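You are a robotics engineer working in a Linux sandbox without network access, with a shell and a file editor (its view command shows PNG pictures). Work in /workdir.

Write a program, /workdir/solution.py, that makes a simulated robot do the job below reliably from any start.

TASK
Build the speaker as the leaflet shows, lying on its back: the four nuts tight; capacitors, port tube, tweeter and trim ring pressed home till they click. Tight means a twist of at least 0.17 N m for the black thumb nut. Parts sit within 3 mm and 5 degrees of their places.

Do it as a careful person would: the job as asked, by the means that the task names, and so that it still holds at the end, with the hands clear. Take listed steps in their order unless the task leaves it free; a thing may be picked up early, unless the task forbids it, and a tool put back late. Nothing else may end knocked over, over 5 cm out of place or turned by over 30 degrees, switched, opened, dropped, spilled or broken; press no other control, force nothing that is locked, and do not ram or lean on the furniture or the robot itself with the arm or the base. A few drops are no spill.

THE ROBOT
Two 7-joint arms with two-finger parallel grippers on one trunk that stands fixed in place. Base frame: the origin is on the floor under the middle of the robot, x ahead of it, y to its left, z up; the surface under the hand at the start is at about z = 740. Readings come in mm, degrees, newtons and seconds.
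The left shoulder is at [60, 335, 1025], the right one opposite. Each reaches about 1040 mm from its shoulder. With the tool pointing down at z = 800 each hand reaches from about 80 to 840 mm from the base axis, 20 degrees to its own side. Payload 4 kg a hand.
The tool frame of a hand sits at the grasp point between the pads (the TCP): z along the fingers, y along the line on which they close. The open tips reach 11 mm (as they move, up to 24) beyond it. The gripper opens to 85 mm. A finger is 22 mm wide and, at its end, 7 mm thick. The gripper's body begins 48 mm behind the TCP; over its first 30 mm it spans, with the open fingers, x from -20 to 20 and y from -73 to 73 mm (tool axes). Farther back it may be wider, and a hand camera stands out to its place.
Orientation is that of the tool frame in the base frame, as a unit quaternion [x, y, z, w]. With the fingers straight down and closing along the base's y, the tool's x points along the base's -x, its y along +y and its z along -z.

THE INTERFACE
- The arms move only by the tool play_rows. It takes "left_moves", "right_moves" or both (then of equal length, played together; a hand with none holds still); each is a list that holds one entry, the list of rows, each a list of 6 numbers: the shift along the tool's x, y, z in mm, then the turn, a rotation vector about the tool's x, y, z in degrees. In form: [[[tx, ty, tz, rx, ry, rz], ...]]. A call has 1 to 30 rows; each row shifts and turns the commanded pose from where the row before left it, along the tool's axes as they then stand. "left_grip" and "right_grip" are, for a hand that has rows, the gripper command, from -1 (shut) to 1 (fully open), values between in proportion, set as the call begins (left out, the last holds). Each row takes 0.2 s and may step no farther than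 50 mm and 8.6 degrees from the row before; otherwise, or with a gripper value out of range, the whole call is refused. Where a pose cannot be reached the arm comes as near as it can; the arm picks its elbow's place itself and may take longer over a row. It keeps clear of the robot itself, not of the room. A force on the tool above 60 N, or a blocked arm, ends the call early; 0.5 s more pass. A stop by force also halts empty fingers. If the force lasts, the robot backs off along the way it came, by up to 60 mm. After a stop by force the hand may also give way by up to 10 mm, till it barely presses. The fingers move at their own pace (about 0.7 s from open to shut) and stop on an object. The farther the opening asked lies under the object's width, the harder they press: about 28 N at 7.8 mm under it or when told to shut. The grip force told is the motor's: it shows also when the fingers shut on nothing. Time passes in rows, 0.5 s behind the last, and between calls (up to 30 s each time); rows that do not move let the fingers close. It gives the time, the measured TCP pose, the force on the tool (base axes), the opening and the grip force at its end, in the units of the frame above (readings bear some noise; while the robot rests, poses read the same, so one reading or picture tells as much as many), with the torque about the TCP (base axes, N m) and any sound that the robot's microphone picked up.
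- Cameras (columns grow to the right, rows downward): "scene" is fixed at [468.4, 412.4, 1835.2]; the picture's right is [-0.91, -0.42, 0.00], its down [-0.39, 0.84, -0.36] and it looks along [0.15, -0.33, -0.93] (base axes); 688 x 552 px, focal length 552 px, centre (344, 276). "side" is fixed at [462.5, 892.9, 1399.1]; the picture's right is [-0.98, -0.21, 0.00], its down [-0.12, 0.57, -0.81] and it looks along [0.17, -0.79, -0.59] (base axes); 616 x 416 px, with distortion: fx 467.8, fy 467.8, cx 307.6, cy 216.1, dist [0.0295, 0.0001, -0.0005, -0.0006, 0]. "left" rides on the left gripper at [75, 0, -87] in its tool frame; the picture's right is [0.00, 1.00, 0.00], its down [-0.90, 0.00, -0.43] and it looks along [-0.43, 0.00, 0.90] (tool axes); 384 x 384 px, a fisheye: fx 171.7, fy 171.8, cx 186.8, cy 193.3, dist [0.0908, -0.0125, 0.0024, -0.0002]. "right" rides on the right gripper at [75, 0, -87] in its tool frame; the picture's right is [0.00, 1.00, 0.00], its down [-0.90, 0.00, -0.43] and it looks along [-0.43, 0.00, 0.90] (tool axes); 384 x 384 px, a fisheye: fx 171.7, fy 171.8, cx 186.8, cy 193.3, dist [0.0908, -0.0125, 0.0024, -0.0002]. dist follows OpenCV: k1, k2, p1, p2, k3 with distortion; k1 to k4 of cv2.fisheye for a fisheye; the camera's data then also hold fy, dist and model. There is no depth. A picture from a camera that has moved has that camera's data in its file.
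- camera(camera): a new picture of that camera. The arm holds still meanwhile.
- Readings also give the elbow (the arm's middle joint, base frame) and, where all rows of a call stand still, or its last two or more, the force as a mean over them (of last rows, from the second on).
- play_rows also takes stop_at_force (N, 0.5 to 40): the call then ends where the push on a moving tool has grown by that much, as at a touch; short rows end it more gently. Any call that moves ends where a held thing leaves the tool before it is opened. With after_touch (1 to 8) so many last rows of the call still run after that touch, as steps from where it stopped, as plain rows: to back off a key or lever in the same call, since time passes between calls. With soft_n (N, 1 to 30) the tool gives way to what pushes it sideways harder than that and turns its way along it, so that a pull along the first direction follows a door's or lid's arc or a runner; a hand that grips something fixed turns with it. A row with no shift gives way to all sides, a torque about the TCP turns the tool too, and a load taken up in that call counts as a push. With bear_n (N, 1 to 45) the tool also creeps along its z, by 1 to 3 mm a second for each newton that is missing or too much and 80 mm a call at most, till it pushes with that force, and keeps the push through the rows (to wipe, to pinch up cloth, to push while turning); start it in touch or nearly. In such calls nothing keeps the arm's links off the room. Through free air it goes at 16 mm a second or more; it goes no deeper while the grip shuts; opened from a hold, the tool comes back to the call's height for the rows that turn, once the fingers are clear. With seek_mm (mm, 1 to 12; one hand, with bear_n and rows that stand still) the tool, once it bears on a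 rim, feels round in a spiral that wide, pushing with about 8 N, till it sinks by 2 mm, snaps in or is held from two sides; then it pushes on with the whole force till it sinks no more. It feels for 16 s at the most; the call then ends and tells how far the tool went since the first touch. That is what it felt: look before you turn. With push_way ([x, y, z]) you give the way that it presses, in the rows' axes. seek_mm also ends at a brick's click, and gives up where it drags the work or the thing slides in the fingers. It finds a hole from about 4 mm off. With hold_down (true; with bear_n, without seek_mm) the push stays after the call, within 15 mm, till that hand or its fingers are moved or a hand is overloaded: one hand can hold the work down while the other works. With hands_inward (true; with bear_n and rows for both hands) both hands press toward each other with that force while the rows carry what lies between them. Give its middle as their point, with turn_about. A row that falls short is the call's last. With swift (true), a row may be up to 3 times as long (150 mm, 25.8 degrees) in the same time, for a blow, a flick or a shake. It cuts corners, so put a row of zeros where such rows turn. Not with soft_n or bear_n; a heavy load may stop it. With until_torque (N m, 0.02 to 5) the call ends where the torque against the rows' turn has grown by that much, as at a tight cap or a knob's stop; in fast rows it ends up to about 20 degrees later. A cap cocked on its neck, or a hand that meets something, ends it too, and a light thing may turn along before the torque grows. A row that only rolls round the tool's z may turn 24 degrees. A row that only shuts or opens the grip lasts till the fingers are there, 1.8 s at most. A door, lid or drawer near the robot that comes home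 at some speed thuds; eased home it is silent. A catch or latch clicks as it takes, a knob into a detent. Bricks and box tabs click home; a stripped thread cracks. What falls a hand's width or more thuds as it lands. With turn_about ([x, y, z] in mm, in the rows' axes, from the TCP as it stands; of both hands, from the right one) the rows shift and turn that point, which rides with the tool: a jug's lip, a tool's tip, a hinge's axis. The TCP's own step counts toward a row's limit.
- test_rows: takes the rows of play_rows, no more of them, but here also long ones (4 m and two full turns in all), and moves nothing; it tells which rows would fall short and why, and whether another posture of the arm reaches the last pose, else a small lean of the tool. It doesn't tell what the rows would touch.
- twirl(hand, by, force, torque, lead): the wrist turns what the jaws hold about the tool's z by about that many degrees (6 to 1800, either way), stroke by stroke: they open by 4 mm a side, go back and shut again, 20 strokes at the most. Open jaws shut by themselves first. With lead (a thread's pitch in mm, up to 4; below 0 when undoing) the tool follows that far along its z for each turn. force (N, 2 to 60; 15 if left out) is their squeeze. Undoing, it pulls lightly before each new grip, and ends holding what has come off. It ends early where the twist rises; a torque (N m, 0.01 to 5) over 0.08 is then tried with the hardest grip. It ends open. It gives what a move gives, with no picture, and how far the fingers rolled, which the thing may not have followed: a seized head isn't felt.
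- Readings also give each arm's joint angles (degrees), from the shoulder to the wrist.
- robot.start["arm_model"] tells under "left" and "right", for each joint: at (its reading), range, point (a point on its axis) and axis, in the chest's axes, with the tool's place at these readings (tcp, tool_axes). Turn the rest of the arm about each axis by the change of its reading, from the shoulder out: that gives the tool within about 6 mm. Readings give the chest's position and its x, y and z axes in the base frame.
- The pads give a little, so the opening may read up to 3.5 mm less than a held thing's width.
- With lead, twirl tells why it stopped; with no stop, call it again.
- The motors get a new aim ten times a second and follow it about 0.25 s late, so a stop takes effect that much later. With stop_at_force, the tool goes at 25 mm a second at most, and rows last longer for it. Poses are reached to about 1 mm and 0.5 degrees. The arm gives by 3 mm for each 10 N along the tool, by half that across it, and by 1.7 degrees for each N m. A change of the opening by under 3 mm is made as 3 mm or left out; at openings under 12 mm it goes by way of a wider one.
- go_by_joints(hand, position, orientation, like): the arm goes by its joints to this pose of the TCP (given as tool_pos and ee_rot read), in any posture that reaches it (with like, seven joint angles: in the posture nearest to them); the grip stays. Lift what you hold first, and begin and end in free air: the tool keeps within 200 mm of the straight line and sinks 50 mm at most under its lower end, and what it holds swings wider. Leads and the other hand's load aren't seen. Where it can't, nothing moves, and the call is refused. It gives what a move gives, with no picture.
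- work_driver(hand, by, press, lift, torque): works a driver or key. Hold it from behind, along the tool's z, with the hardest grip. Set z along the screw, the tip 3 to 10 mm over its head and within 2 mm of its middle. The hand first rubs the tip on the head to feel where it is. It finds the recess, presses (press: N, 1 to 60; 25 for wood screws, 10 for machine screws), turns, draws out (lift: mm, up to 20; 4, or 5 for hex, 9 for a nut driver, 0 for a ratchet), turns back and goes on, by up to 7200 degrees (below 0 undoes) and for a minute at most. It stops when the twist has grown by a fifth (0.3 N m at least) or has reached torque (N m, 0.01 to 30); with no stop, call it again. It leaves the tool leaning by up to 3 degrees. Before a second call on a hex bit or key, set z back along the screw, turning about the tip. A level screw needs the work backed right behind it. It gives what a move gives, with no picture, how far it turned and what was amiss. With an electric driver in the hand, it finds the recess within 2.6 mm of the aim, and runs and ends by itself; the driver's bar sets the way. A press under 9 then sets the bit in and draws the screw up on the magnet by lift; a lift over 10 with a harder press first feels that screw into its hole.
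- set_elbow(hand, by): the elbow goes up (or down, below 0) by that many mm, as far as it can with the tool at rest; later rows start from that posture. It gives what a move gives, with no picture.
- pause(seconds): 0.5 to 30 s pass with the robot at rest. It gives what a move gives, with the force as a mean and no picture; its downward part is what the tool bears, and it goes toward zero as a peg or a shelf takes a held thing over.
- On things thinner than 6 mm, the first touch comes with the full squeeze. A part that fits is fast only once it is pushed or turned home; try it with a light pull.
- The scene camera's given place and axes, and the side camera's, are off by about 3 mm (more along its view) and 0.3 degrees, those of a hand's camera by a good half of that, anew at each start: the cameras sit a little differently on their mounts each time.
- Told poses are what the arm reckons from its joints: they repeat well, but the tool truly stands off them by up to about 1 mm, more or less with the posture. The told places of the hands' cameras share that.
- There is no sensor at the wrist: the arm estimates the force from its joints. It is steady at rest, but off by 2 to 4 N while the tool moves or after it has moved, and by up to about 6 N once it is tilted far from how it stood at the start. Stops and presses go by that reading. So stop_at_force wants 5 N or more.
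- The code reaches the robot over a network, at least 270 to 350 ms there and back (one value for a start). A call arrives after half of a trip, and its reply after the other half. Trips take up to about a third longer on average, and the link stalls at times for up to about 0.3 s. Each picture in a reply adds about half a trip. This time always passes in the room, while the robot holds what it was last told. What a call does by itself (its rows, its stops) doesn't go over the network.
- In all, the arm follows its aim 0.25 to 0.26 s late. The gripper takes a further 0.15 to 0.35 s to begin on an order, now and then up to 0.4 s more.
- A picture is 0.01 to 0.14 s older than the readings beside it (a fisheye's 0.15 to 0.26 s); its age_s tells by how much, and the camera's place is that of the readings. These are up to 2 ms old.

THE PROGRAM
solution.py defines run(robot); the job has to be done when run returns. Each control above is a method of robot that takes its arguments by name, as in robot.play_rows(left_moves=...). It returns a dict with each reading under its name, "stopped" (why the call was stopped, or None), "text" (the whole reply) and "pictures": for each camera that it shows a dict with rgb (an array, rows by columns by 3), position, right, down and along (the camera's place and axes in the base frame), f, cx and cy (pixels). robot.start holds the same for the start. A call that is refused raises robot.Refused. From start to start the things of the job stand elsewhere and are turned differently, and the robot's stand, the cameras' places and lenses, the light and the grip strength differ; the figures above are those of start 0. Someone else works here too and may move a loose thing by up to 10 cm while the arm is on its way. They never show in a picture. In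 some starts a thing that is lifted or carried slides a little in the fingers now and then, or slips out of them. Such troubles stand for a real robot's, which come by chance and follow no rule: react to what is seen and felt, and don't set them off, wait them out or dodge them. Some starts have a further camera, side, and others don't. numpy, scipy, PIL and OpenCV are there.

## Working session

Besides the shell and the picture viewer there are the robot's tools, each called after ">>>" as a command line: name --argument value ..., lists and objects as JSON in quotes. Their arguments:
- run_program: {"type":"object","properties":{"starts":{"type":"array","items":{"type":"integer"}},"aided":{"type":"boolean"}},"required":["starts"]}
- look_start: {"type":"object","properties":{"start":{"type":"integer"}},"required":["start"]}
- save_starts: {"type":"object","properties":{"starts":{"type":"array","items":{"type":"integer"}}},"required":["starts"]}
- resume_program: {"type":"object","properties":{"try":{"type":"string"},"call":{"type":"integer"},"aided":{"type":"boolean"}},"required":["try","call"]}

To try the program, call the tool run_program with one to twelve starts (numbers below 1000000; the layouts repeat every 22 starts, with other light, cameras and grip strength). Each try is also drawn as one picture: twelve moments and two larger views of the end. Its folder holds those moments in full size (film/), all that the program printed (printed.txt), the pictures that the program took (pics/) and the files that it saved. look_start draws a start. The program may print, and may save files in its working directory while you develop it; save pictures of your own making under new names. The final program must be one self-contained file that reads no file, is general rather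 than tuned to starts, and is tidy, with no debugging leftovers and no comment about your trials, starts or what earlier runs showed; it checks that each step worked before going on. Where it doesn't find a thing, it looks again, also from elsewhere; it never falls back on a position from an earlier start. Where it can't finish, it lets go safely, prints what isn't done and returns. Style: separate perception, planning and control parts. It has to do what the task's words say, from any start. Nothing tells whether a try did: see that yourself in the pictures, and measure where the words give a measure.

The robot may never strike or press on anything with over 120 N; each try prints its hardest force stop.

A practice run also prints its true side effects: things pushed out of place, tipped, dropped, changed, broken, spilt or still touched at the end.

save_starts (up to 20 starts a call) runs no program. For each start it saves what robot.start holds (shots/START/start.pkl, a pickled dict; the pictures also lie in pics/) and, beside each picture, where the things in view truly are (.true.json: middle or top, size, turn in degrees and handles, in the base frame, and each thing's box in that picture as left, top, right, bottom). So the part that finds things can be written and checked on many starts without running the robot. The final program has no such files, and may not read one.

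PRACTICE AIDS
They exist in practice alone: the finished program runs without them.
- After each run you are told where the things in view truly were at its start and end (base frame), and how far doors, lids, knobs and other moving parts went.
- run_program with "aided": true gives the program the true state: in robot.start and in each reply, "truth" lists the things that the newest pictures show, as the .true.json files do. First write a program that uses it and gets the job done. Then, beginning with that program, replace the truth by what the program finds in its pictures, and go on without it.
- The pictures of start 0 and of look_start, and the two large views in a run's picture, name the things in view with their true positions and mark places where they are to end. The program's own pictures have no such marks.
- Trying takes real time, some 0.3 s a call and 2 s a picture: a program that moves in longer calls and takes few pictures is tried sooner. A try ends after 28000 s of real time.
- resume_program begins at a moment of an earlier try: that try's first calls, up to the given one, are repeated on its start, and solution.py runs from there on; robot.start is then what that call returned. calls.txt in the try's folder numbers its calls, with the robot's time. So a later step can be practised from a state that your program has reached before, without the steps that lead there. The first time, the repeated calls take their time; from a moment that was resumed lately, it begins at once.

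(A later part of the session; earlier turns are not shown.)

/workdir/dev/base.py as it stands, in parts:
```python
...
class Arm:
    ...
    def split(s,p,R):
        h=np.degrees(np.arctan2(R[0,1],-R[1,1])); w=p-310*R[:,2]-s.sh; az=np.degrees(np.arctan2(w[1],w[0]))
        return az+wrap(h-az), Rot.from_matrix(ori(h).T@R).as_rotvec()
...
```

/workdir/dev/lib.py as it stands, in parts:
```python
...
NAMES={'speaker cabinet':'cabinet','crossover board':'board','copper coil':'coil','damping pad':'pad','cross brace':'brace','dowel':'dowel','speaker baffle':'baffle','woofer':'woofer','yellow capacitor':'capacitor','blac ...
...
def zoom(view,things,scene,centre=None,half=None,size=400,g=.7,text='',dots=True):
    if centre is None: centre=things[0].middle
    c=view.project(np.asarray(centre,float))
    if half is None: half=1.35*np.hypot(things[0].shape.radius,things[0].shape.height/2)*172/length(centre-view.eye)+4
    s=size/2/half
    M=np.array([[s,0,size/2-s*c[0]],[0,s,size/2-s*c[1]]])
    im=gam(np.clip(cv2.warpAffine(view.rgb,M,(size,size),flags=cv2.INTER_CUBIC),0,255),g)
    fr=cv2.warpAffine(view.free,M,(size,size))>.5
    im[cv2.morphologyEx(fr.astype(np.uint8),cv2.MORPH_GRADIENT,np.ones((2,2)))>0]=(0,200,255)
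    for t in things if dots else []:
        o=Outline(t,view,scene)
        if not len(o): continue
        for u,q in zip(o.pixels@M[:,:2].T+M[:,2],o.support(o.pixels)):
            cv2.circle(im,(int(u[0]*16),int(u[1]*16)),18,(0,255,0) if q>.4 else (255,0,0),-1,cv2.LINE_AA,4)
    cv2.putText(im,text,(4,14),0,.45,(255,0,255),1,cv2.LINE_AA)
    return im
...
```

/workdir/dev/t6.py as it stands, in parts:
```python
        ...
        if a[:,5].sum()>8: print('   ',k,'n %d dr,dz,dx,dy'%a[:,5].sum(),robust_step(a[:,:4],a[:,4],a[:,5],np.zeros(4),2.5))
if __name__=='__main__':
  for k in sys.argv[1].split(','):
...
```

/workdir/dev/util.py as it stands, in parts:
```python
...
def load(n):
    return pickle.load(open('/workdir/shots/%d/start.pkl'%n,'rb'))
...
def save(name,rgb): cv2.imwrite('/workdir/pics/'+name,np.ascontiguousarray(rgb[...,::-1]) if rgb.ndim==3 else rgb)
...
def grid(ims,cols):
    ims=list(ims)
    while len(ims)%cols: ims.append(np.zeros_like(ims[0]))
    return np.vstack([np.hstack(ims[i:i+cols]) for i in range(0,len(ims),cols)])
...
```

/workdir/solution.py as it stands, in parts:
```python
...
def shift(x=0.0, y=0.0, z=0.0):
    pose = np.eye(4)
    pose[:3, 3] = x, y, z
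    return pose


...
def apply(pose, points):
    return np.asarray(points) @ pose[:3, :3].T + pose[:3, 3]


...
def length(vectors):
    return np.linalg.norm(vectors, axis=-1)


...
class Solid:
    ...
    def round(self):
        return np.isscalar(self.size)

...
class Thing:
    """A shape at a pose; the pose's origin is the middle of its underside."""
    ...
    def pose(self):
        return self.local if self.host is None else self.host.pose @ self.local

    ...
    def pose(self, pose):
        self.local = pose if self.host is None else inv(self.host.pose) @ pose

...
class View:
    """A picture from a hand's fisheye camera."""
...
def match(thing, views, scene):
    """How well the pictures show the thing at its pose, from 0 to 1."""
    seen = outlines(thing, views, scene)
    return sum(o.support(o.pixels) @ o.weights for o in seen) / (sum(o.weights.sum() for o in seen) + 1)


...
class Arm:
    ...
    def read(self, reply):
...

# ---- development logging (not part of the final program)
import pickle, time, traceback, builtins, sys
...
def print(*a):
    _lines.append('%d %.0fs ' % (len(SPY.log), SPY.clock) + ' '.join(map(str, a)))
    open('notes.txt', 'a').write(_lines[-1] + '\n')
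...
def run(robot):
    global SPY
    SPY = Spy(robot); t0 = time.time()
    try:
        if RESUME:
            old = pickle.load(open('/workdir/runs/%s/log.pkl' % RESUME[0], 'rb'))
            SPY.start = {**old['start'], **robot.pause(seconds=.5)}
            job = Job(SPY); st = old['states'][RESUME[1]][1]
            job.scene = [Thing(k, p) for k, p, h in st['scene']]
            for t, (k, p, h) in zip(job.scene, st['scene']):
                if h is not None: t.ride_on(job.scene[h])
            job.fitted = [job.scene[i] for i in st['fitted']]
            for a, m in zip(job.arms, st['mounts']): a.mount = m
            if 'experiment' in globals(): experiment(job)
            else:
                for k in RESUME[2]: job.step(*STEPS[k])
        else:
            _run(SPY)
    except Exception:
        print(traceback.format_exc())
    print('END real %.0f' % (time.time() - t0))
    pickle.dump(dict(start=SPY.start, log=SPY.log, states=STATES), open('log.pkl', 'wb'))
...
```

>>> run_program --starts '[0,1,2,4,9,14]' --aided true

```text
start 0: the program ran to its end; ended at 349 s after 172 calls; force stops 1, the hardest at 76 N; side effects: none; picture: runs/012_start0/film.png
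truly, at the start (base frame, mm): speaker cabinet middle [640.0, 45.0, 787.0], turned -90.0 degrees; crossover board middle [686.0, -166.0, 750.0], turned -79.0 degrees; copper coil middle [650.0, -307.0, 748.0], turned -68.0 degrees; damping pad middle [576.0, -145.0, 752.0], turned -83.0 degrees; damping pad middle [589.0, -258.0, 752.0], turned -98.0 degrees; cross brace middle [626.0, -386.0, 755.0], turned -89.0 degrees; dowel middle [523.0, -184.0, 759.0], turned -91.0 degrees; dowel middle [522.0, -224.0, 759.0], turned -91.0 degrees; dowel middle [522.0, -264.0, 759.0], turned -91.0 degrees; speaker baffle middle [645.0, 336.0, 760.0], turned -90.0 degrees; woofer middle [830.0, 198.0, 773.0], turned -85.0 degrees; yellow capacitor middle [709.0, -297.0, 752.0], turned -87.0 degrees; yellow capacitor middle [727.0, -390.0, 752.0], turned -84.0 degrees; black thumb nut middle [534.0, 443.0, 747.0], turned -78.0 degrees; black thumb nut middle [518.0, 369.0, 747.0], turned -93.0 degrees; black thumb nut middle [523.0, 221.0, 747.0], turned -90.0 degrees
truly, at the end (base frame, mm): speaker cabinet middle [640.0, 45.0, 787.0], turned -90.0 degrees; crossover board middle [641.0, -15.0, 763.0], turned -89.0 degrees; copper coil middle [641.0, 8.0, 764.0], turned 8.0 degrees; damping pad middle [576.0, -141.0, 752.0], turned -82.0 degrees; damping pad middle [613.0, 100.0, 761.0], turned -90.0 degrees; cross brace middle [640.0, 43.0, 795.0], turned -90.0 degrees; dowel middle [712.0, 120.0, 810.0], turned -45.0 degrees; dowel middle [567.0, 120.0, 810.0], turned -44.0 degrees; dowel middle [712.0, -5.0, 810.0], turned -45.0 degrees; speaker baffle middle [608.0, 337.0, 760.0], turned -76.0 degrees; woofer middle [830.0, 198.0, 773.0], turned -85.0 degrees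; yellow capacitor middle [663.0, -22.0, 768.0], turned -42.0 degrees; yellow capacitor middle [619.0, -23.0, 768.0], turned -52.0 degrees; black thumb nut middle [522.0, 439.0, 747.0], turned -78.0 degrees; black thumb nut middle [517.0, 369.0, 747.0], turned -93.0 degrees; black thumb nut middle [593.0, 390.0, 747.0], turned 11.0 degrees

start 1: the program ran to its end; ended at 958 s after 363 calls; force stops 0; side effects: none; picture: runs/012_start1/film.png
truly, at the start (base frame, mm): speaker cabinet middle [655.0, 32.0, 787.0], turned -97.0 degrees; crossover board middle [672.0, -181.0, 750.0], turned -80.0 degrees; copper coil middle [664.0, -307.0, 748.0], turned -65.0 degrees; damping pad middle [595.0, -160.0, 752.0], turned -87.0 degrees; damping pad middle [595.0, -270.0, 752.0], turned -95.0 degrees; cross brace middle [609.0, -410.0, 755.0], turned -98.0 degrees; dowel middle [539.0, -148.0, 759.0], turned -92.0 degrees; dowel middle [537.0, -188.0, 759.0], turned -92.0 degrees; dowel middle [536.0, -228.0, 759.0], turned -92.0 degrees; dowel middle [534.0, -268.0, 759.0], turned -92.0 degrees; speaker baffle middle [654.0, 382.0, 760.0], turned -89.0 degrees; woofer middle [861.0, 261.0, 773.0], turned -61.0 degrees; yellow capacitor middle [594.0, -337.0, 752.0], turned -68.0 degrees; yellow capacitor middle [718.0, -297.0, 752.0], turned -71.0 degrees; black thumb nut middle [541.0, 493.0, 747.0], turned -68.0 degrees; black thumb nut middle [539.0, 377.0, 747.0], turned -103.0 degrees
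truly, at the end (base frame, mm): speaker cabinet middle [653.0, 28.0, 787.0], turned -98.0 degrees; crossover board middle [644.0, -32.0, 763.0], turned -98.0 degrees; copper coil middle [647.0, -11.0, 764.0], turned 32.0 degrees; damping pad middle [651.0, -198.0, 752.0], turned -87.0 degrees; damping pad middle [688.0, 78.0, 761.0], turned -99.0 degrees; cross brace middle [652.0, 25.0, 795.0], turned -98.0 degrees; dowel middle [735.0, 92.0, 810.0], turned -53.0 degrees; dowel middle [591.0, 112.0, 810.0], turned -55.0 degrees; dowel middle [718.0, -32.0, 810.0], turned -53.0 degrees; dowel middle [574.0, -12.0, 810.0], turned -53.0 degrees; speaker baffle middle [653.0, 27.0, 821.0], turned -98.0 degrees; woofer middle [661.0, 81.0, 815.0], turned -84.0 degrees; yellow capacitor middle [621.0, -37.0, 768.0], turned -124.0 degrees; yellow capacitor middle [663.0, -38.0, 770.0], turned -35.0 degrees; black thumb nut middle [730.0, 131.0, 838.0], turned 167.0 degrees; black thumb nut middle [605.0, 148.0, 836.0], turned -77.0 degrees

start 2: the program ran to its end; ended at 750 s after 323 calls; force stops 0; side effects: sp nut0 on the floor; sp nut1 on the floor; picture: runs/012_start2/film.png
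truly, at the start (base frame, mm): speaker cabinet middle [596.0, 74.0, 787.0], turned -86.0 degrees; crossover board middle [685.0, -168.0, 750.0], turned -87.0 degrees; copper coil middle [691.0, -260.0, 748.0], turned -65.0 degrees; damping pad middle [604.0, -127.0, 752.0], turned -87.0 degrees; damping pad middle [596.0, -293.0, 752.0], turned -87.0 degrees; cross brace middle [604.0, -380.0, 755.0], turned -102.0 degrees; dowel middle [543.0, -181.0, 759.0], turned -89.0 degrees; dowel middle [543.0, -221.0, 759.0], turned -89.0 degrees; dowel middle [544.0, -261.0, 759.0], turned -89.0 degrees; dowel middle [544.0, -301.0, 759.0], turned -89.0 degrees; speaker baffle middle [646.0, 391.0, 760.0], turned -87.0 degrees; woofer middle [778.0, 141.0, 773.0], turned -109.0 degrees; yellow capacitor middle [666.0, -308.0, 752.0], turned -72.0 degrees; yellow capacitor middle [756.0, -288.0, 752.0], turned -60.0 degrees; black thumb nut middle [526.0, 437.0, 747.0], turned -79.0 degrees; black thumb nut middle [531.0, 366.0, 747.0], turned -86.0 degrees
truly, at the end (base frame, mm): speaker cabinet middle [627.0, -84.0, 787.0], turned -56.0 degrees; crossover board middle [660.0, -134.0, 763.0], turned -56.0 degrees; copper coil middle [648.0, -115.0, 764.0], turned 44.0 degrees; damping pad middle [573.0, -52.0, 761.0], turned -56.0 degrees; damping pad middle [618.0, -22.0, 761.0], turned -56.0 degrees; cross brace middle [641.0, -114.0, 779.0], turned 0.0 degrees; dowel middle [645.0, 19.0, 810.0], turned -71.0 degrees; dowel middle [525.0, -62.0, 810.0], turned -71.0 degrees; dowel middle [715.0, -85.0, 810.0], turned -74.0 degrees; dowel middle [594.0, -166.0, 810.0], turned -58.0 degrees; speaker baffle middle [635.0, -122.0, 835.0], turned -16.0 degrees;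 woofer middle [778.0, 141.0, 773.0], turned -109.0 degrees; yellow capacitor middle [680.0, -80.0, 757.0], turned -164.0 degrees; yellow capacitor middle [756.0, -288.0, 752.0], turned -60.0 degrees; black thumb nut middle [405.0, -72.0, 7.0], turned -6.0 degrees; black thumb nut middle [-202.0, 351.0, 7.0], turned 57.0 degrees

start 4: the program ran to its end; ended at 672 s after 283 calls; force stops 0; side effects: none; picture: runs/012_start4/film.png
truly, at the start (base frame, mm): speaker cabinet middle [656.0, 53.0, 787.0], turned -96.0 degrees; crossover board middle [702.0, -160.0, 750.0], turned -99.0 degrees; copper coil middle [654.0, -288.0, 748.0], turned -113.0 degrees; damping pad middle [611.0, -146.0, 752.0], turned -72.0 degrees; damping pad middle [595.0, -270.0, 752.0], turned -92.0 degrees; cross brace middle [575.0, -358.0, 755.0], turned -84.0 degrees; dowel middle [540.0, -224.0, 759.0], turned -92.0 degrees; dowel middle [539.0, -264.0, 759.0], turned -92.0 degrees; speaker baffle middle [646.0, 338.0, 760.0], turned -91.0 degrees; woofer middle [843.0, 271.0, 773.0], turned -96.0 degrees; yellow capacitor middle [782.0, -225.0, 752.0], turned -66.0 degrees; yellow capacitor middle [783.0, -307.0, 752.0], turned -75.0 degrees; black thumb nut middle [531.0, 451.0, 747.0], turned -106.0 degrees; black thumb nut middle [521.0, 383.0, 747.0], turned -86.0 degrees; black thumb nut middle [536.0, 317.0, 747.0], turned -101.0 degrees; black thumb nut middle [529.0, 221.0, 747.0], turned -82.0 degrees
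truly, at the end (base frame, mm): speaker cabinet middle [647.0, 56.0, 787.0], turned -97.0 degrees; crossover board middle [641.0, -4.0, 763.0], turned -96.0 degrees; copper coil middle [644.0, 17.0, 764.0], turned -45.0 degrees; damping pad middle [628.0, 115.0, 761.0], turned -97.0 degrees; damping pad middle [683.0, 108.0, 761.0], turned -99.0 degrees; cross brace middle [651.0, 56.0, 784.0], turned 177.0 degrees; dowel middle [713.0, -2.0, 810.0], turned -52.0 degrees; speaker baffle middle [648.0, 57.0, 824.0], turned -97.0 degrees; woofer middle [843.0, 271.0, 773.0], turned -96.0 degrees; yellow capacitor middle [662.0, -14.0, 768.0], turned -103.0 degrees; yellow capacitor middle [618.0, -10.0, 768.0], turned -82.0 degrees; black thumb nut middle [652.0, -156.0, 747.0], turned -122.0 degrees; black thumb nut middle [809.0, -173.0, 747.0], turned -158.0 degrees; black thumb nut middle [536.0, 317.0, 747.0], turned -101.0 degrees; black thumb nut middle [529.0, 221.0, 747.0], turned -82.0 degrees; trim ring middle [861.0, -74.0, 746.0], turned -98.0 degrees

start 9: the program ran to its end; ended at 614 s after 284 calls; force stops 0; side effects: none; picture: runs/012_start9/film.png
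truly, at the start (base frame, mm): speaker cabinet middle [658.0, 47.0, 787.0], turned -84.0 degrees; crossover board middle [667.0, -157.0, 750.0], turned -92.0 degrees; copper coil middle [678.0, -269.0, 748.0], turned -104.0 degrees; damping pad middle [593.0, -144.0, 752.0], turned -85.0 degrees; damping pad middle [612.0, -289.0, 752.0], turned -87.0 degrees; cross brace middle [582.0, -409.0, 755.0], turned -71.0 degrees; dowel middle [538.0, -155.0, 759.0], turned -92.0 degrees; dowel middle [536.0, -195.0, 759.0], turned -92.0 degrees; dowel middle [535.0, -235.0, 759.0], turned -92.0 degrees; dowel middle [533.0, -275.0, 759.0], turned -92.0 degrees; speaker baffle middle [660.0, 349.0, 760.0], turned -86.0 degrees; woofer middle [841.0, 237.0, 773.0], turned -99.0 degrees; yellow capacitor middle [767.0, -253.0, 752.0], turned -114.0 degrees; yellow capacitor middle [703.0, -333.0, 752.0], turned -117.0 degrees; black thumb nut middle [542.0, 432.0, 747.0], turned -90.0 degrees; black thumb nut middle [536.0, 380.0, 747.0], turned -86.0 degrees
truly, at the end (base frame, mm): speaker cabinet middle [626.0, 53.0, 787.0], turned -84.0 degrees; crossover board middle [633.0, -7.0, 763.0], turned -84.0 degrees; copper coil middle [631.0, 15.0, 764.0], turned -23.0 degrees; damping pad middle [593.0, -144.0, 752.0], turned -85.0 degrees; damping pad middle [648.0, 111.0, 761.0], turned -85.0 degrees; cross brace middle [627.0, 50.0, 795.0], turned -85.0 degrees; speaker baffle middle [627.0, 53.0, 821.0], turned -85.0 degrees; woofer middle [841.0, 237.0, 773.0], turned -99.0 degrees; yellow capacitor middle [656.0, -12.0, 768.0], turned -126.0 degrees; yellow capacitor middle [612.0, -17.0, 768.0], turned -82.0 degrees; black thumb nut middle [542.0, 432.0,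 747.0], turned -90.0 degrees; black thumb nut middle [536.0, 380.0, 747.0], turned -86.0 degrees; black thumb nut middle [553.0, 159.0, 836.0], turned -60.0 degrees; black thumb nut middle [523.0, 193.0, 747.0], turned -83.0 degrees; trim ring middle [865.0, -93.0, 746.0], turned -55.0 degrees; tweeter middle [798.0, 470.0, 759.0], turned -87.0 degrees

start 14: the program ran to its end; ended at 834 s after 368 calls; force stops 1, the hardest at 60 N; side effects: sp baffle on the floor; picture: runs/012_start14/film.png
truly, at the start (base frame, mm): speaker cabinet middle [644.0, 65.0, 787.0], turned -83.0 degrees; crossover board middle [684.0, -160.0, 750.0], turned -76.0 degrees; copper coil middle [669.0, -296.0, 748.0], turned -69.0 degrees; damping pad middle [596.0, -156.0, 752.0], turned -91.0 degrees; damping pad middle [594.0, -268.0, 752.0], turned -87.0 degrees; cross brace middle [591.0, -357.0, 755.0], turned -107.0 degrees; dowel middle [530.0, -155.0, 759.0], turned -90.0 degrees; dowel middle [530.0, -195.0, 759.0], turned -90.0 degrees; dowel middle [530.0, -235.0, 759.0], turned -90.0 degrees; dowel middle [530.0, -275.0, 759.0], turned -90.0 degrees; speaker baffle middle [650.0, 354.0, 760.0], turned -88.0 degrees; woofer middle [827.0, 225.0, 773.0], turned -117.0 degrees; yellow capacitor middle [762.0, -285.0, 752.0], turned -104.0 degrees; yellow capacitor middle [712.0, -395.0, 752.0], turned -91.0 degrees; black thumb nut middle [522.0, 427.0, 747.0], turned -103.0 degrees; black thumb nut middle [524.0, 371.0, 747.0], turned -86.0 degrees
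truly, at the end (base frame, mm): speaker cabinet middle [587.0, 164.0, 787.0], turned -117.0 degrees; crossover board middle [559.0, 110.0, 763.0], turned -117.0 degrees; copper coil middle [569.0, 129.0, 764.0], turned -23.0 degrees; damping pad middle [589.0, 226.0, 761.0], turned -117.0 degrees; damping pad middle [636.0, 201.0, 761.0], turned -117.0 degrees; cross brace middle [593.0, 165.0, 796.0], turned -117.0 degrees; dowel middle [685.0, 197.0, 810.0], turned -72.0 degrees; dowel middle [556.0, 263.0, 810.0], turned -73.0 degrees; dowel middle [628.0, 86.0, 810.0], turned -72.0 degrees; dowel middle [500.0, 152.0, 810.0], turned -72.0 degrees; speaker baffle middle [134.0, 569.0, 6.0], turned 27.0 degrees; woofer middle [593.0, -151.0, 773.0], turned -169.0 degrees; yellow capacitor middle [555.0, 108.0, 768.0], turned 176.0 degrees; yellow capacitor middle [712.0, -395.0, 752.0], turned -91.0 degrees; black thumb nut middle [659.0, -110.0, 747.0], turned 127.0 degrees; black thumb nut middle [522.0, 375.0, 747.0], turned -92.0 degrees
```

```bash
cd /workdir; for n in 0 1; do echo == $n; cut -c1-150 runs/012_start$n/notes.txt; done
```

```text
== 0
30 64s STEP 0 board
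40 93s   touch gap 1.1 entry 14.0 off [0.42 0.03]
43 96s   seated board 0.65 [-0.1  0.5  0. ] [-0.  -0.   0.3] False
43 96s STEP 1 capacitor
53 116s   touch gap 6.4 entry 8.3 off [ 0.52 -0.52]
57 122s   seated capacitor 0.76 [-0.4 -0.7 -0. ] [ 0. -0.  0.] True
57 122s STEP 2 capacitor
67 142s   touch gap 6.2 entry 8.3 off [-0.34 -0.69]
71 149s   seated capacitor 0.68 [ 0.1 -0.2 -0. ] [ 0. -0. -0.] True
71 149s STEP 3 coil
81 171s   touch gap -1.6 entry 19.0 off [0.04 0.17]
84 174s   seated coil 0.72 [-0.7  0.3  0. ] [-0.  0.  0.] False
84 174s STEP 4 pad
94 193s   touch gap -0.3 entry 7 off [-0.13  0.23]
97 196s   seated pad 0.39 [-0.4 -2.  -0. ] [ 0.  -0.   0.2] False
97 196s STEP 5 pad
97 196s no way to bring the pad to its place
98 199s no way to bring the pad to its place
99 200s no way to bring the pad to its place
99 200s STEP 6 brace
108 219s   touch gap 26.4 entry 24.0 off [-0.16  0.62]
112 229s   seated brace 0.88 [ 0.5 -0.3 -0. ] [ 0.  -0.   0.1] False
112 229s STEP 7 dowel
122 254s   touch gap 0.5 entry 10.5 off [-0.08  0.07]
125 257s   seated dowel 0.65 [ 0.3 -1.4 -0. ] [ 0. -0.  0.] False
125 257s STEP 8 dowel
134 277s   touch gap -0.4 entry 10.5 off [ 0.51 -0.47]
137 280s   seated dowel 0.6 [-0.5 -1.1 -0. ] [-0. -0.  0.] False
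137 280s STEP 9 dowel
146 300s   touch gap -0.6 entry 10.5 off [ 0.14 -0.05]
149 302s   seated dowel 0.61 [ 0.3 -1.  -0. ] [ 0. -0. -0.] False
149 302s STEP 10 dowel
158 322s   touch gap -0.1 entry 10.5 off [ 0.03 -0.45]
161 325s   seated dowel 0.61 [-0.1 -1.1 -0. ] [-0. -0. -0.] False
161 325s STEP 11 baffle
161 325s no way to bring the baffle to its place
162 327s no way to bring the baffle to its place
162 327s no way to bring the baffle to its place
162 327s STEP 12 nut
170 346s the left arm was stopped on its way
172 349s Traceback (most recent call last):
  File "solution.py", line 1278, in run
    _run(SPY)
    ~~~~^^^^^
  File "solution.py", line 1232, in run
    job.step(*step)
    ~~~~~~~~^^^^^^^
  File "solution.py", line 1258, in _logged_step
    return _step(job, *a)
  File "solution.py", line 1219, in step
    self.fit(part, host, seat)
    ~~~~~~~~^^^^^^^^^^^^^^^^^^
  File "solution.py", line 1172, in fit
    arm, grasp, goal = self.plan(part, host.pose @ shift(10, -45, 12))
    ^^^^^^^^^^^^^^^^
TypeError: cannot unpack non-iterable NoneType object

172 349s END real 467
== 1
30 64s STEP 0 board
40 93s   touch gap 0.7 entry 14.0 off [0.46 0.1 ]
43 96s   seated board 0.61 [-0.5 -0.5 -0. ] [ 0.  -0.   0.2] False
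43 96s STEP 1 capacitor
50 110s the board is not where it was
60 129s the capacitor was not where it had been
60 129s no way to bring the capacitor to its place
60 129s STEP 2 capacitor
70 151s   touch gap 5.6 entry 8.3 off [0.42 0.19]
74 170s   seated capacitor 0.62 [-0.  -0.9 -0. ] [ 0. -0.  0.] True
74 170s STEP 3 coil
84 192s   touch gap 1.1 entry 19.0 off [0.44 1.18]
87 194s   seated coil 0.75 [-0.1 -0.1  0. ] [-0. -0. -0.] False
87 194s STEP 4 pad
96 216s the pad was not where it had been
96 216s no way to bring the pad to its place
96 216s no way to bring the pad to its place
96 216s STEP 5 pad
107 238s   touch gap 0.1 entry 7 off [ 0.13 -0.86]
110 241s   seated pad 0.58 [ 1.5 -1.  -0. ] [ 0.  -0.   0.1] False
110 241s STEP 6 brace
119 261s   touch gap 26.3 entry 24.0 off [-0.11  1.08]
123 270s   seated brace 0.9 [ 0.9 -0.2 -0. ] [-0.  -0.  -0.4] False
123 270s STEP 7 dowel
133 295s   touch gap -0.3 entry 10.5 off [-0.2  -0.09]
136 298s   seated dowel 0.63 [ 0.1 -0.5  0. ] [-0.  0.  0.] False
136 298s STEP 8 dowel
145 318s   touch gap -0.9 entry 10.5 off [0.06 0.4 ]
148 320s   seated dowel 0.53 [ 0.9 -1.2 -0. ] [ 0.  0. -0.] False
148 320s STEP 9 dowel
157 340s   touch gap -0.2 entry 10.5 off [0.09 0.27]
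160 343s   seated dowel 0.63 [-0.3 -0.8  0. ] [-0. -0. -0.] False
160 343s STEP 10 dowel
169 363s   touch gap 0.5 entry 10.5 off [-0.2   0.21]
172 365s   seated dowel 0.58 [-0.8 -0.9 -0. ] [ 0. -0.  0.] False
172 365s STEP 11 baffle
181 384s   touch gap 10.2 entry 20.0 off [ 0.72 -0.  ]
182 393s   pull 0
185 396s the cabinet is not where it was
195 413s   touch gap 0.3 entry 20.0 off [ 0.47 -0.27]
195 413s   pull 0
198 417s the cabinet is not where it was
208 436s   touch gap 0.1 entry 20.0 off [-0.18 -0.17]
208 436s   pull 0
211 439s the cabinet is not where it was
212 441s STEP 12 nut
221 460s   touch gap 6.9 entry 8.0 off [ 0.82 -0.06]
223 500s   strokes 0 
225 501s   seated nut 0.84 [-3.8 -1.4  0. ] [ 0. -0. -0.] False
225 501s STEP 13 nut
234 521s   touch gap 5.8 entry 8.0 off [ 0.32 -0.04]
246 599s   strokes 5 
248 600s   seated nut 0.85 [-1.4 -0.4  0. ] [ 0.  0. -0.] False
248 600s STEP 14 nut
257 621s   touch gap 5.5 entry 8.0 off [ 0.06 -0.21]
265 690s   strokes 3 
267 691s   seated nut 0.89 [0.1 1.2 0. ] [0. 0. 0.] False
267 691s STEP 15 nut
287 742s   touch gap 5.4 entry 8.0 off [0.99 0.05]
293 810s   strokes 2 
295 811s   seated nut 0.74 [-1.  -2.5  0. ] [-0. -0. -0.] False
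295 811s STEP 16 tweeter
305 836s   touch gap -0.6 entry 13.5 off [0.12 0.33]
308 839s   seated tweeter 0.74 [-0.8 -0.2  0. ] [ 0. -0.  0.] False
311 845s   press touch [-0.3 -0.5  2.2]
312 848s   pressed [-0.5 -0.7  0.7] True [-10.9   4.   31.8] 33.2
313 849s STEP 17 port
322 870s   touch gap -0.6 entry 31.5 off [ 0.19 -0.19]
325 873s   seated port 0.83 [ 3.5  1.3 -0. ] [-0.  0.  0.] False
329 885s   press touch [ 0.1 -0.5  0.9]
330 888s   pressed [ 0.7 -0.3 -0.3] True [-10.5  -5.6  31.9] 24.8
331 889s STEP 18 woofer
341 912s   touch gap 0.2 entry 44.5 off [ 1.09 -0.43]
344 916s   seated woofer 0.85 [ 0.3  0.8 -0. ] [0. 0. 0.] False
344 916s STEP 19 ring
354 939s   touch gap -0.0 entry 1.5 off [-0.42  0.6 ]
357 942s   seated ring 0.74 [ 0.3 -0.1 -0. ] [ 0.  0. -0.] False
361 953s   press touch [-0.2 -0.7  1.4]
362 956s   pressed [-1.4 -5.  -4. ] True [-12.6   0.7  31.8] 86.4
363 957s END real 1977
```

```bash
cd /workdir; for n in 2 4 9 14; do echo == $n; grep -v -e "touch gap" -e "seated" runs/012_start$n/notes.txt | sed -E 's/ [0-9]+s / /; s/no way to bring/noway/; s/ to its place//' | tr '\n' ';' | cut -c1-2600; echo; done
```

```text
== 2
30 STEP 0 board;43 STEP 1 capacitor;48 the fingers did not get the capacitor;57 the capacitor was not where it had been;64 the board is not where it was;66 STEP 2 capacitor;74 the capacitor was not where it had been;74 noway the capacitor;74 noway the capacitor;74 STEP 3 coil;87 STEP 4 pad;100 STEP 5 pad;113 STEP 6 brace;123   not in 18.8;128   not in 7.2;133   not in 5.1;134 the brace would not go in;141 the fingers did not get the brace;147 the fingers did not get the brace;148 STEP 7 dowel;160 STEP 8 dowel;168 the dowel was not where it had been;176 the dowel was not where it had been;188 STEP 9 dowel;200 STEP 10 dowel;208 the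 dowel was not where it had been;220 STEP 11 baffle;231   not in 20.0;237   not in 17.9;243   not in 25.0;244 the baffle would not go in;257   not in 18.0;263   not in 24.7;269   not in 18.6;270 the baffle would not go in;280 the baffle was not where it had been;280 STEP 12 nut;287 the baffle is not where it was;288   (thud);289   (thud);297 the nut was not where it had been;305 the nut was not where it had been;305 STEP 13 nut;312 the baffle is not where it was;313   (thud);323 the nut was not where it had been;323 Traceback (most recent call last):;  File "solution.py", line 1278, in run;    _run(SPY);    ~~~~^^^^^;  File "solution.py", line 1232, in run;    job.step(*step);    ~~~~~~~~^^^^^^^;  File "solution.py", line 1258, in _logged_step;    return _step(job, *a);  File "solution.py", line 1219, in step;    self.fit(part, host, seat);    ~~~~~~~~^^^^^^^^^^^^^^^^^^;  File "solution.py", line 1172, in fit;    arm, grasp, goal = self.plan(part, host.pose @ shift(10, -45, 12));    ^^^^^^^^^^^^^^^^;TypeError: cannot unpack non-iterable NoneType object;;323 END real 1095;

== 4
30 STEP 0 board;43 STEP 1 capacitor;57 STEP 2 capacitor;71 STEP 3 coil;84 STEP 4 pad;98 STEP 5 pad;112 STEP 6 brace;123   not in 2.4;128   not in 3.7;136 STEP 7 dowel;149 STEP 8 dowel;162 STEP 9 dowel;175 STEP 10 dowel;188 STEP 11 baffle;198   not in 2.8;203   pull 0;206 the cabinet is not where it was;217   not in 2.4;222   not in 2.5;227   not in 4.1;228 the baffle would not go in;238 the baffle was not where it had been;238 STEP 12 nut;257 the nut was not where it had been;265 the nut was not where it had been;273 the nut was not where it had been;273 STEP 13 nut;282 noway the nut;283 Traceback (most recent call last):;  File "solution.py", line 1278, in run;    _run(SPY);    ~~~~^^^^^;  File "solution.py",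 line 1232, in run;    job.step(*step);    ~~~~~~~~^^^^^^^;  File "solution.py", line 1258, in _logged_step;    return _step(job, *a);  File "solution.py", line 1219, in step;    self.fit(part, host, seat);    ~~~~~~~~^^^^^^^^^^^^^^^^^^;  File "solution.py", line 1172, in fit;    arm, grasp, goal = self.plan(part, host.pose @ shift(10, -45, 12));    ^^^^^^^^^^^^^^^^;TypeError: cannot unpack non-iterable NoneType object;;283 END real 1083;

== 9
30 STEP 0 board;43 STEP 1 capacitor;51 the capacitor was not where it had been;65 STEP 2 capacitor;79 STEP 3 coil;92 STEP 4 pad;92 noway the pad;93 noway the pad;94 noway the pad;94 STEP 5 pad;107 STEP 6 brace;120 STEP 7 dowel;133 STEP 8 dowel;145 STEP 9 dowel;158 STEP 10 dowel;170 STEP 11 baffle;180   pull 32;184 the cabinet is not where it was;194   pull 0;197 the cabinet is not where it was;207   pull 0;210 the cabinet is not where it was;211 STEP 12 nut;220 the nut was not where it had been;228 the nut was not where it had been;236 the nut was not where it had been;236 STEP 13 nut;258   strokes 5 ;260 STEP 14 nut;268 the nut was not where it had been;276 the nut was not where it had been;284 the nut was not where it had been;284 STEP 15 nut;284 Traceback (most recent call last):;  File "solution.py", line 1278, in run;    _run(SPY);    ~~~~^^^^^;  File "solution.py", line 1232, in run;    job.step(*step);    ~~~~~~~~^^^^^^^;  File "solution.py", line 1258, in _logged_step;    return _step(job, *a);  File "solution.py", line 1219, in step;    self.fit(part, host, seat);    ~~~~~~~~^^^^^^^^^^^^^^^^^^;  File "solution.py", line 1172, in fit;    arm, grasp, goal = self.plan(part, host.pose @ shift(10, -45, 12));    ^^^^^^^^^^^^^^^^;TypeError: cannot unpack non-iterable NoneType object;;284 END real 927;

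== 14
30 STEP 0 board;43 STEP 1 capacitor;51 the board is not where it was;61 the capacitor was not where it had been;69 the capacitor was not where it had been;69 STEP 2 capacitor;69 noway the capacitor;69 noway the capacitor;69 noway the capacitor;69 STEP 3 coil;80   not in 13.4;88 STEP 4 pad;102 STEP 5 pad;116 STEP 6 brace;127   not in 7.9;132   not in 7.3;137   not in 3.1;138 the brace would not go in;145 the fingers did not get the brace;151 the fingers did not get the brace;152 STEP 7 dowel;166 STEP 8 dowel;179 STEP 9 dowel;191 STEP 10 dowel;204 STEP 11 baffle;215   not in 18.3;221   not in 17.8;227   not in 25.6;228 the baffle would not go in;238 the baffle was not where it had been;238 noway the baffle;238 STEP 12 nut;240 the right arm was stopped on its way;242 the right arm was stopped on its way;253 noway the nut;254 STEP 13 nut;258   (thud);264 the nut was not where it had been;272 the nut was not where it had been;280 the nut was not where it had been;280 STEP 14 nut;285 the right arm fell short;290 the right arm fell short;295 the right arm fell short;296 STEP 15 nut;298 the left arm fell short;306 the baffle is not where it was;316 the nut was not where it had been;316 STEP 16 tweeter;323 the baffle is not where it was;334 the tweeter was not where it had been;342 the tweeter was not where it had been;342 STEP 17 port;342 noway the port;342 noway the port;342 noway the port;342 STEP 18 woofer;350 the baffle is not where it was;360 the woofer was not where it had been;367 the baffle is not where it was;368   (thud);368 STEP 19 ring;368 noway the ring;368 noway the ring;368 noway the ring;368 END real 1171;
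```

View /workdir/runs/012_start1/film.png

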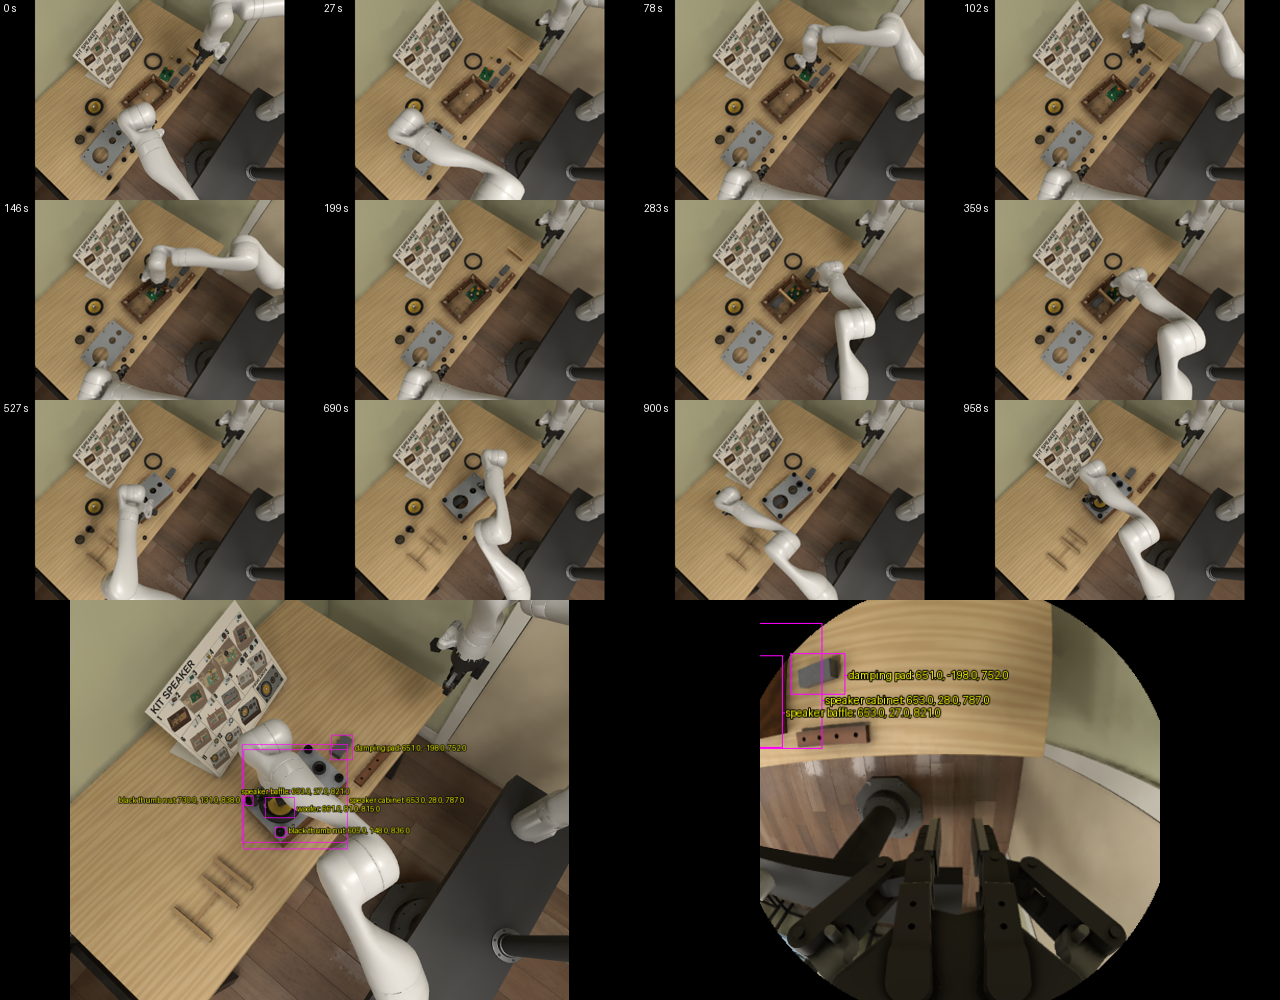

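```bash
cd /workdir/dev; cat > replay.py <<'E'
# replays a try offline to get the believed scene before every call
import sys,pickle,os
def go(name):
    d='/workdir/runs/'+name;L=pickle.load(open(d+'/log.pkl','rb'))
    src=open(d+'/solution.py').read().split('# ---- development logging')[0]
    G={'print':lambda*a:None,'__name__':'__main__'};exec(src,G)
    snaps=[];jobs=[]
    init=G['Job'].__init__
    def i2(s,r): jobs.append(s);init(s,r)
    G['Job'].__init__=i2
    class Rb:
        start=L['start']
        def __getattr__(s,n):
            def call(**kw):
                j=jobs[0];snaps.append(dict(scene=[(t.kind,t.pose) for t in j.scene],mounts=[a.mount for a in j.arms],loads=[j.scene.index(a.load) if a.load in j.scene else None for a in j.arms]))
                e=L['log'][len(snaps)-1];assert e[0]==n,(len(snaps),e[0],n);return e[2]
            return call
    try: G['run'](Rb())
    except Exception as e: print(name,repr(e))
    L['snaps']=snaps;pickle.dump(L,open(d+'/log.pkl','wb'));print(name,len(snaps),len(L['log']))
for n in sys.argv[1:]: go(n)
E
export OMP_NUM_THREADS=1 OPENBLAS_NUM_THREADS=1; time (python3 replay.py 012_start1 012_start2 012_start0 & python3 replay.py 012_start14 012_start9 012_start4; wait)
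cat >> lib.py <<'E'
class Run:
    def __init__(s,name):
        s.name=name;s.__dict__.update(pickle.load(open('/workdir/runs/%s/log.pkl'%name,'rb')))
    def before(s,n):
        return next((e[2] for e in s.log[:n][::-1] if 'left_tool_pos' in e[2]),s.start)
    def tool(s,n,side):
        r=s.before(n);T=shift(*r[side+'_tool_pos']);T[:3,:3]=Rotation.from_quat(r[side+'_ee_rot']).as_matrix();return T
    def cams(s,a=0,b=9999): return [k+1 for k,e in enumerate(s.log) if e[0]=='camera' and a<=k+1<=b]
    def snap(s,n): return s.snaps[min(n,len(s.snaps)-1)]
    def view(s,n):
        n=s.cams(0,n)[-1];e=s.log[n-1];side=e[1]['camera']
        v=View(e[2]['pictures'][side],s.tool(n,side),s.before(n)[side+'_opening'],s.snap(max(n,32))['mounts'][side=='right']);v.side=side;v.n=n;return v
    def scene(s,n): return [Thing(k,p) for k,p in s.snap(n)['scene']]
    def truth(s,n): return next((e[2]['truth'] for e in s.log[:n][::-1] if e[2].get('truth')),[])
    def tr(s,n,kind): return ' | '.join('%s %s y%s t%s'%(kind,t['centre'],t['yaw'],t.get('tilt')) for t in s.truth(n) if NAMES.get(t['name'])==kind)
    def calls(s,a,b):
        for k in range(a,b+1):
            name,kw,r=s.log[k-1]
            if name=='camera': print(k,'camera');continue
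            side=kw.get('hand') or ('left' if 'left_moves' in kw else 'right')
            o={q.replace(side+'_',''):(round(v,2) if np.isscalar(v) and not isinstance(v,str) else v) for q,v in kw.items() if 'moves' not in q and q not in('push_way','hand')}
            print(k,side[0],name[:5],len(kw.get(side+'_moves',[[]])[0]),o,r[side+'_tool_pos'],'F',r[side+'_force'],'T',r[side+'_torque'],'w',r[side+'_opening'],'j7',r[side+'_joint angles'][6],(r.get('stopped') or '')[:60],r.get('heard') or '')
    def pic(s,n,kind=None,half=None,size=400,dots=True,g=.7):
        v=s.view(n);sc=s.scene(v.n);tip=apply(v.tool,[0,0,30])
        if kind is None: return zoom(v,sc,sc,v.eye+v.pose[:3,2]*100,half or 192,size,g,'%s %d'%(s.name,v.n),dots)
        t=min((t for t in sc if t.kind==kind),key=lambda t:length(t.middle-tip))
        return zoom(v,[t],sc,None,half,size,g,'%s %d m%.2f'%(s.name,v.n,match(t,[v],sc)),dots)
E
cat > a.py <<'E'
from lib import *
R={n:Run('012_start%d'%n) for n in (1,2,9,14)}
save('a.png',grid([R[1].pic(50),R[14].pic(51),R[2].pic(45,'capacitor',50),R[9].pic(45,'capacitor',120),R[9].pic(214,'nut',100),R[9].pic(262,'nut',100)],3))
R[2].calls(44,49);print(R[2].tr(45,'capacitor'));R[1].calls(44,51)
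E
python3 a.py
```

```text
012_start1 363 363
012_start2 TypeError('cannot unpack non-iterable NoneType object')
012_start2 323 323
012_start0 TypeError('cannot unpack non-iterable NoneType object')
012_start0 172 172
012_start14 368 368
012_start9 TypeError('cannot unpack non-iterable NoneType object')
012_start9 284 284
012_start4 TypeError('cannot unpack non-iterable NoneType object')
012_start4 283 283
real	2m44.081s
user	4m56.656s
sys	0m5.560s
Traceback (most recent call last):
  File "/workdir/dev/a.py", line 3, in <module>
    save('a.png',grid([R[1].pic(50),R[14].pic(51),R[2].pic(45,'capacitor',50),R[9].pic(45,'capacitor',120),R[9].pic(214,'nut',100),R[9].pic(262,'nut',100)],3))
                       ~~~~~~~~^^^^
  File "/workdir/dev/lib.py", line 52, in pic
    if kind is None: return zoom(v,sc,sc,v.eye+v.pose[:3,2]*100,half or 192,size,g,'%s %d'%(s.name,v.n),dots)
                            ~~~~^^^^^^^^^^^^^^^^^^^^^^^^^^^^^^^^^^^^^^^^^^^^^^^^^^^^^^^^^^^^^^^^^^^^^^^^^^^^^
  File "/workdir/dev/lib.py", line 21, in zoom
    o=Outline(t,view,scene)
  File "/workdir/src/2_perception.py", line 113, in __init__
    edges = np.vstack([s.edges(apply(inv(pose), eye)) for s in thing.shape.solids if s.exact])
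ValueError: need at least one array to concatenate
```

View /workdir/pics/a.png

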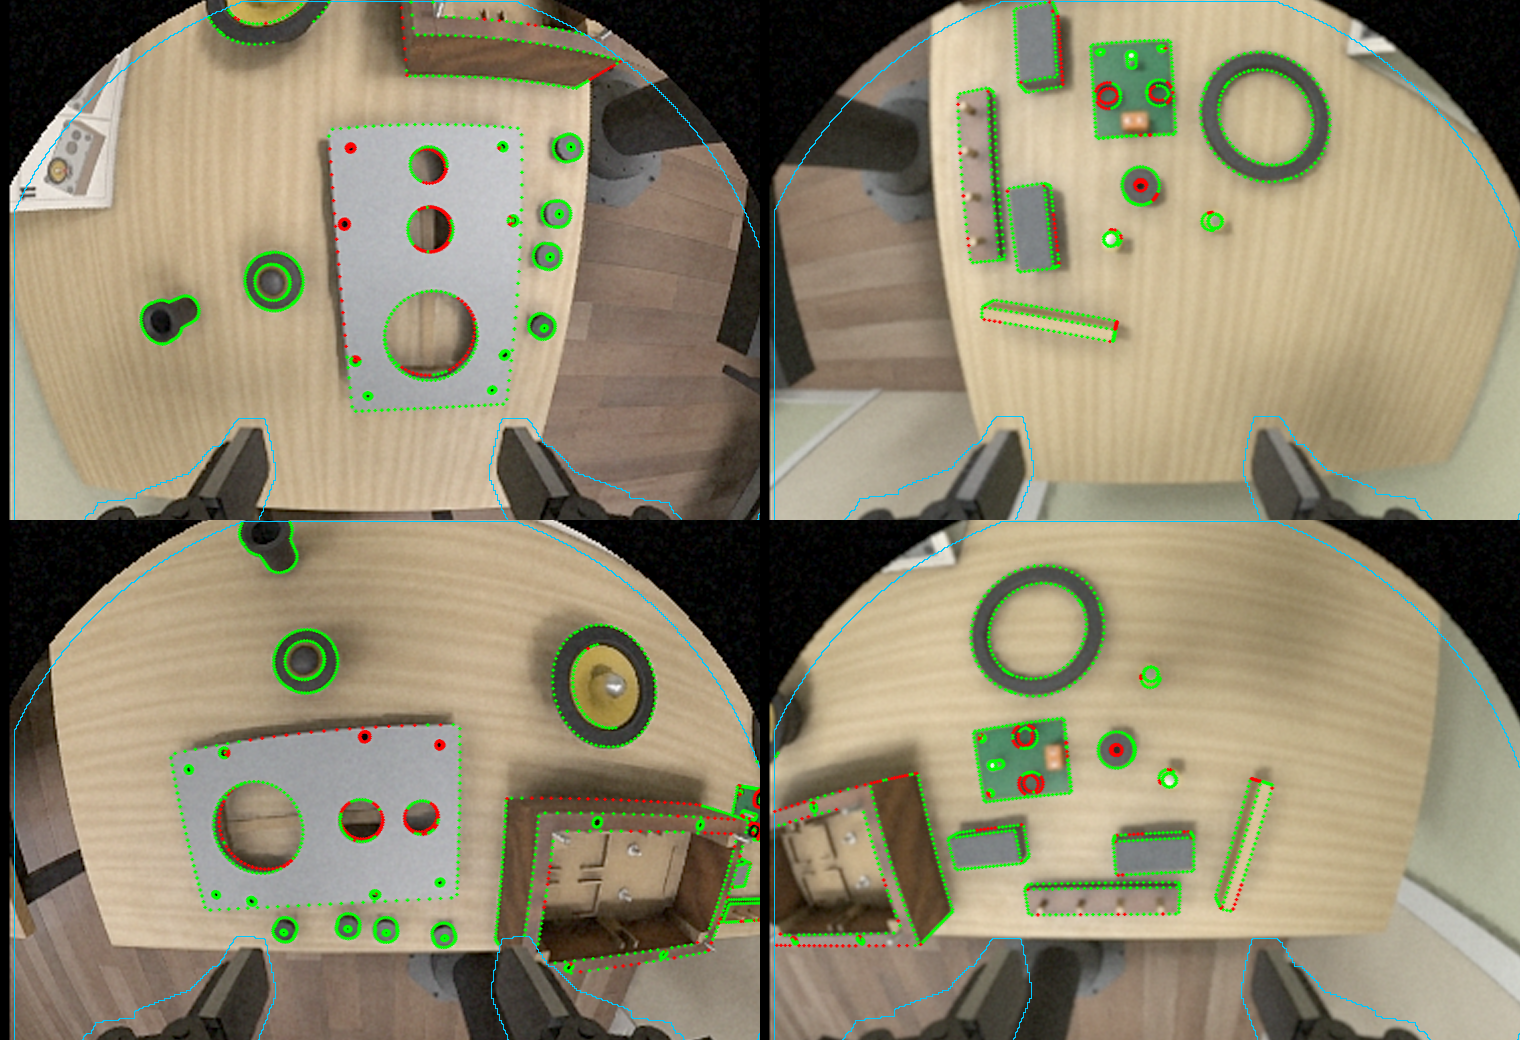

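```bash
cd /workdir/dev; sed -i "s/    for t in things if dots else \[\]:/    for t in [t for t in things if dots and t.kind!='stand']:/" lib.py; rm ../pics/a.png; python3 a.py
```

```text
44 r play_ 14 {'grip': -0.25} [647.0, -308.5, 821.5] F [-0.4, -2.1, 0.5] T [0.26, -0.02, 0.1] w 31.7 j7 -5.3  
45 camera
46 r play_ 4 {} [666.3, -307.8, 793.8] F [-1.5, -1.1, 0.7] T [0.03, -0.15, 0.19] w 31.7 j7 -5.2  
47 r play_ 5 {'stop_at_force': 7} [666.5, -308.3, 773.4] F [-0.2, -0.2, 2.1] T [0.01, 0.18, 0.09] w 31.7 j7 -5.1  
48 r play_ 1 {'grip': -1.0} [666.5, -308.3, 773.5] F [-0.2, -1.6, 1.1] T [0.19, 0.22, 0.01] w 0.0 j7 -5.1  
49 r play_ 4 {} [666.5, -308.7, 823.3] F [0.3, -1.0, -1.5] T [0.07, -0.14, 0.13] w 0.0 j7 -4.9  
capacitor [666.0, -308.0, 752.0] y-72.0 t0 | capacitor [756.0, -288.0, 752.0] y-60.0 t0
44 r play_ 13 {'grip': -0.25} [697.8, -295.7, 823.2] F [-0.7, 0.6, -0.4] T [-0.15, -0.06, -0.03] w 31.6 j7 -0.7  
45 camera
46 r play_ 4 {} [717.8, -298.1, 794.3] F [-0.2, 1.3, 0.9] T [-0.17, -0.03, -0.01] w 31.6 j7 -0.6  
47 r play_ 5 {'stop_at_force': 7} [717.6, -298.0, 773.5] F [-0.4, 0.5, 1.4] T [-0.1, -0.12, 0.05] w 31.6 j7 -0.5  
48 r play_ 1 {'grip': -1.0} [717.6, -298.1, 773.9] F [-0.4, 0.5, 1.4] T [-0.1, -0.12, 0.04] w 16.0 j7 -0.5  
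49 r play_ 12 {} [667.4, -38.4, 861.6] F [-0.1, 0.7, 0.7] T [-0.12, 0.05, -0.04] w 16.0 j7 11.3  
50 camera
51 r play_ 1 {'grip': -0.44} [667.6, -38.8, 861.9] F [0.0, 0.7, 0.7] T [-0.13, 0.06, -0.05] w 24.5 j7 11.2  
```

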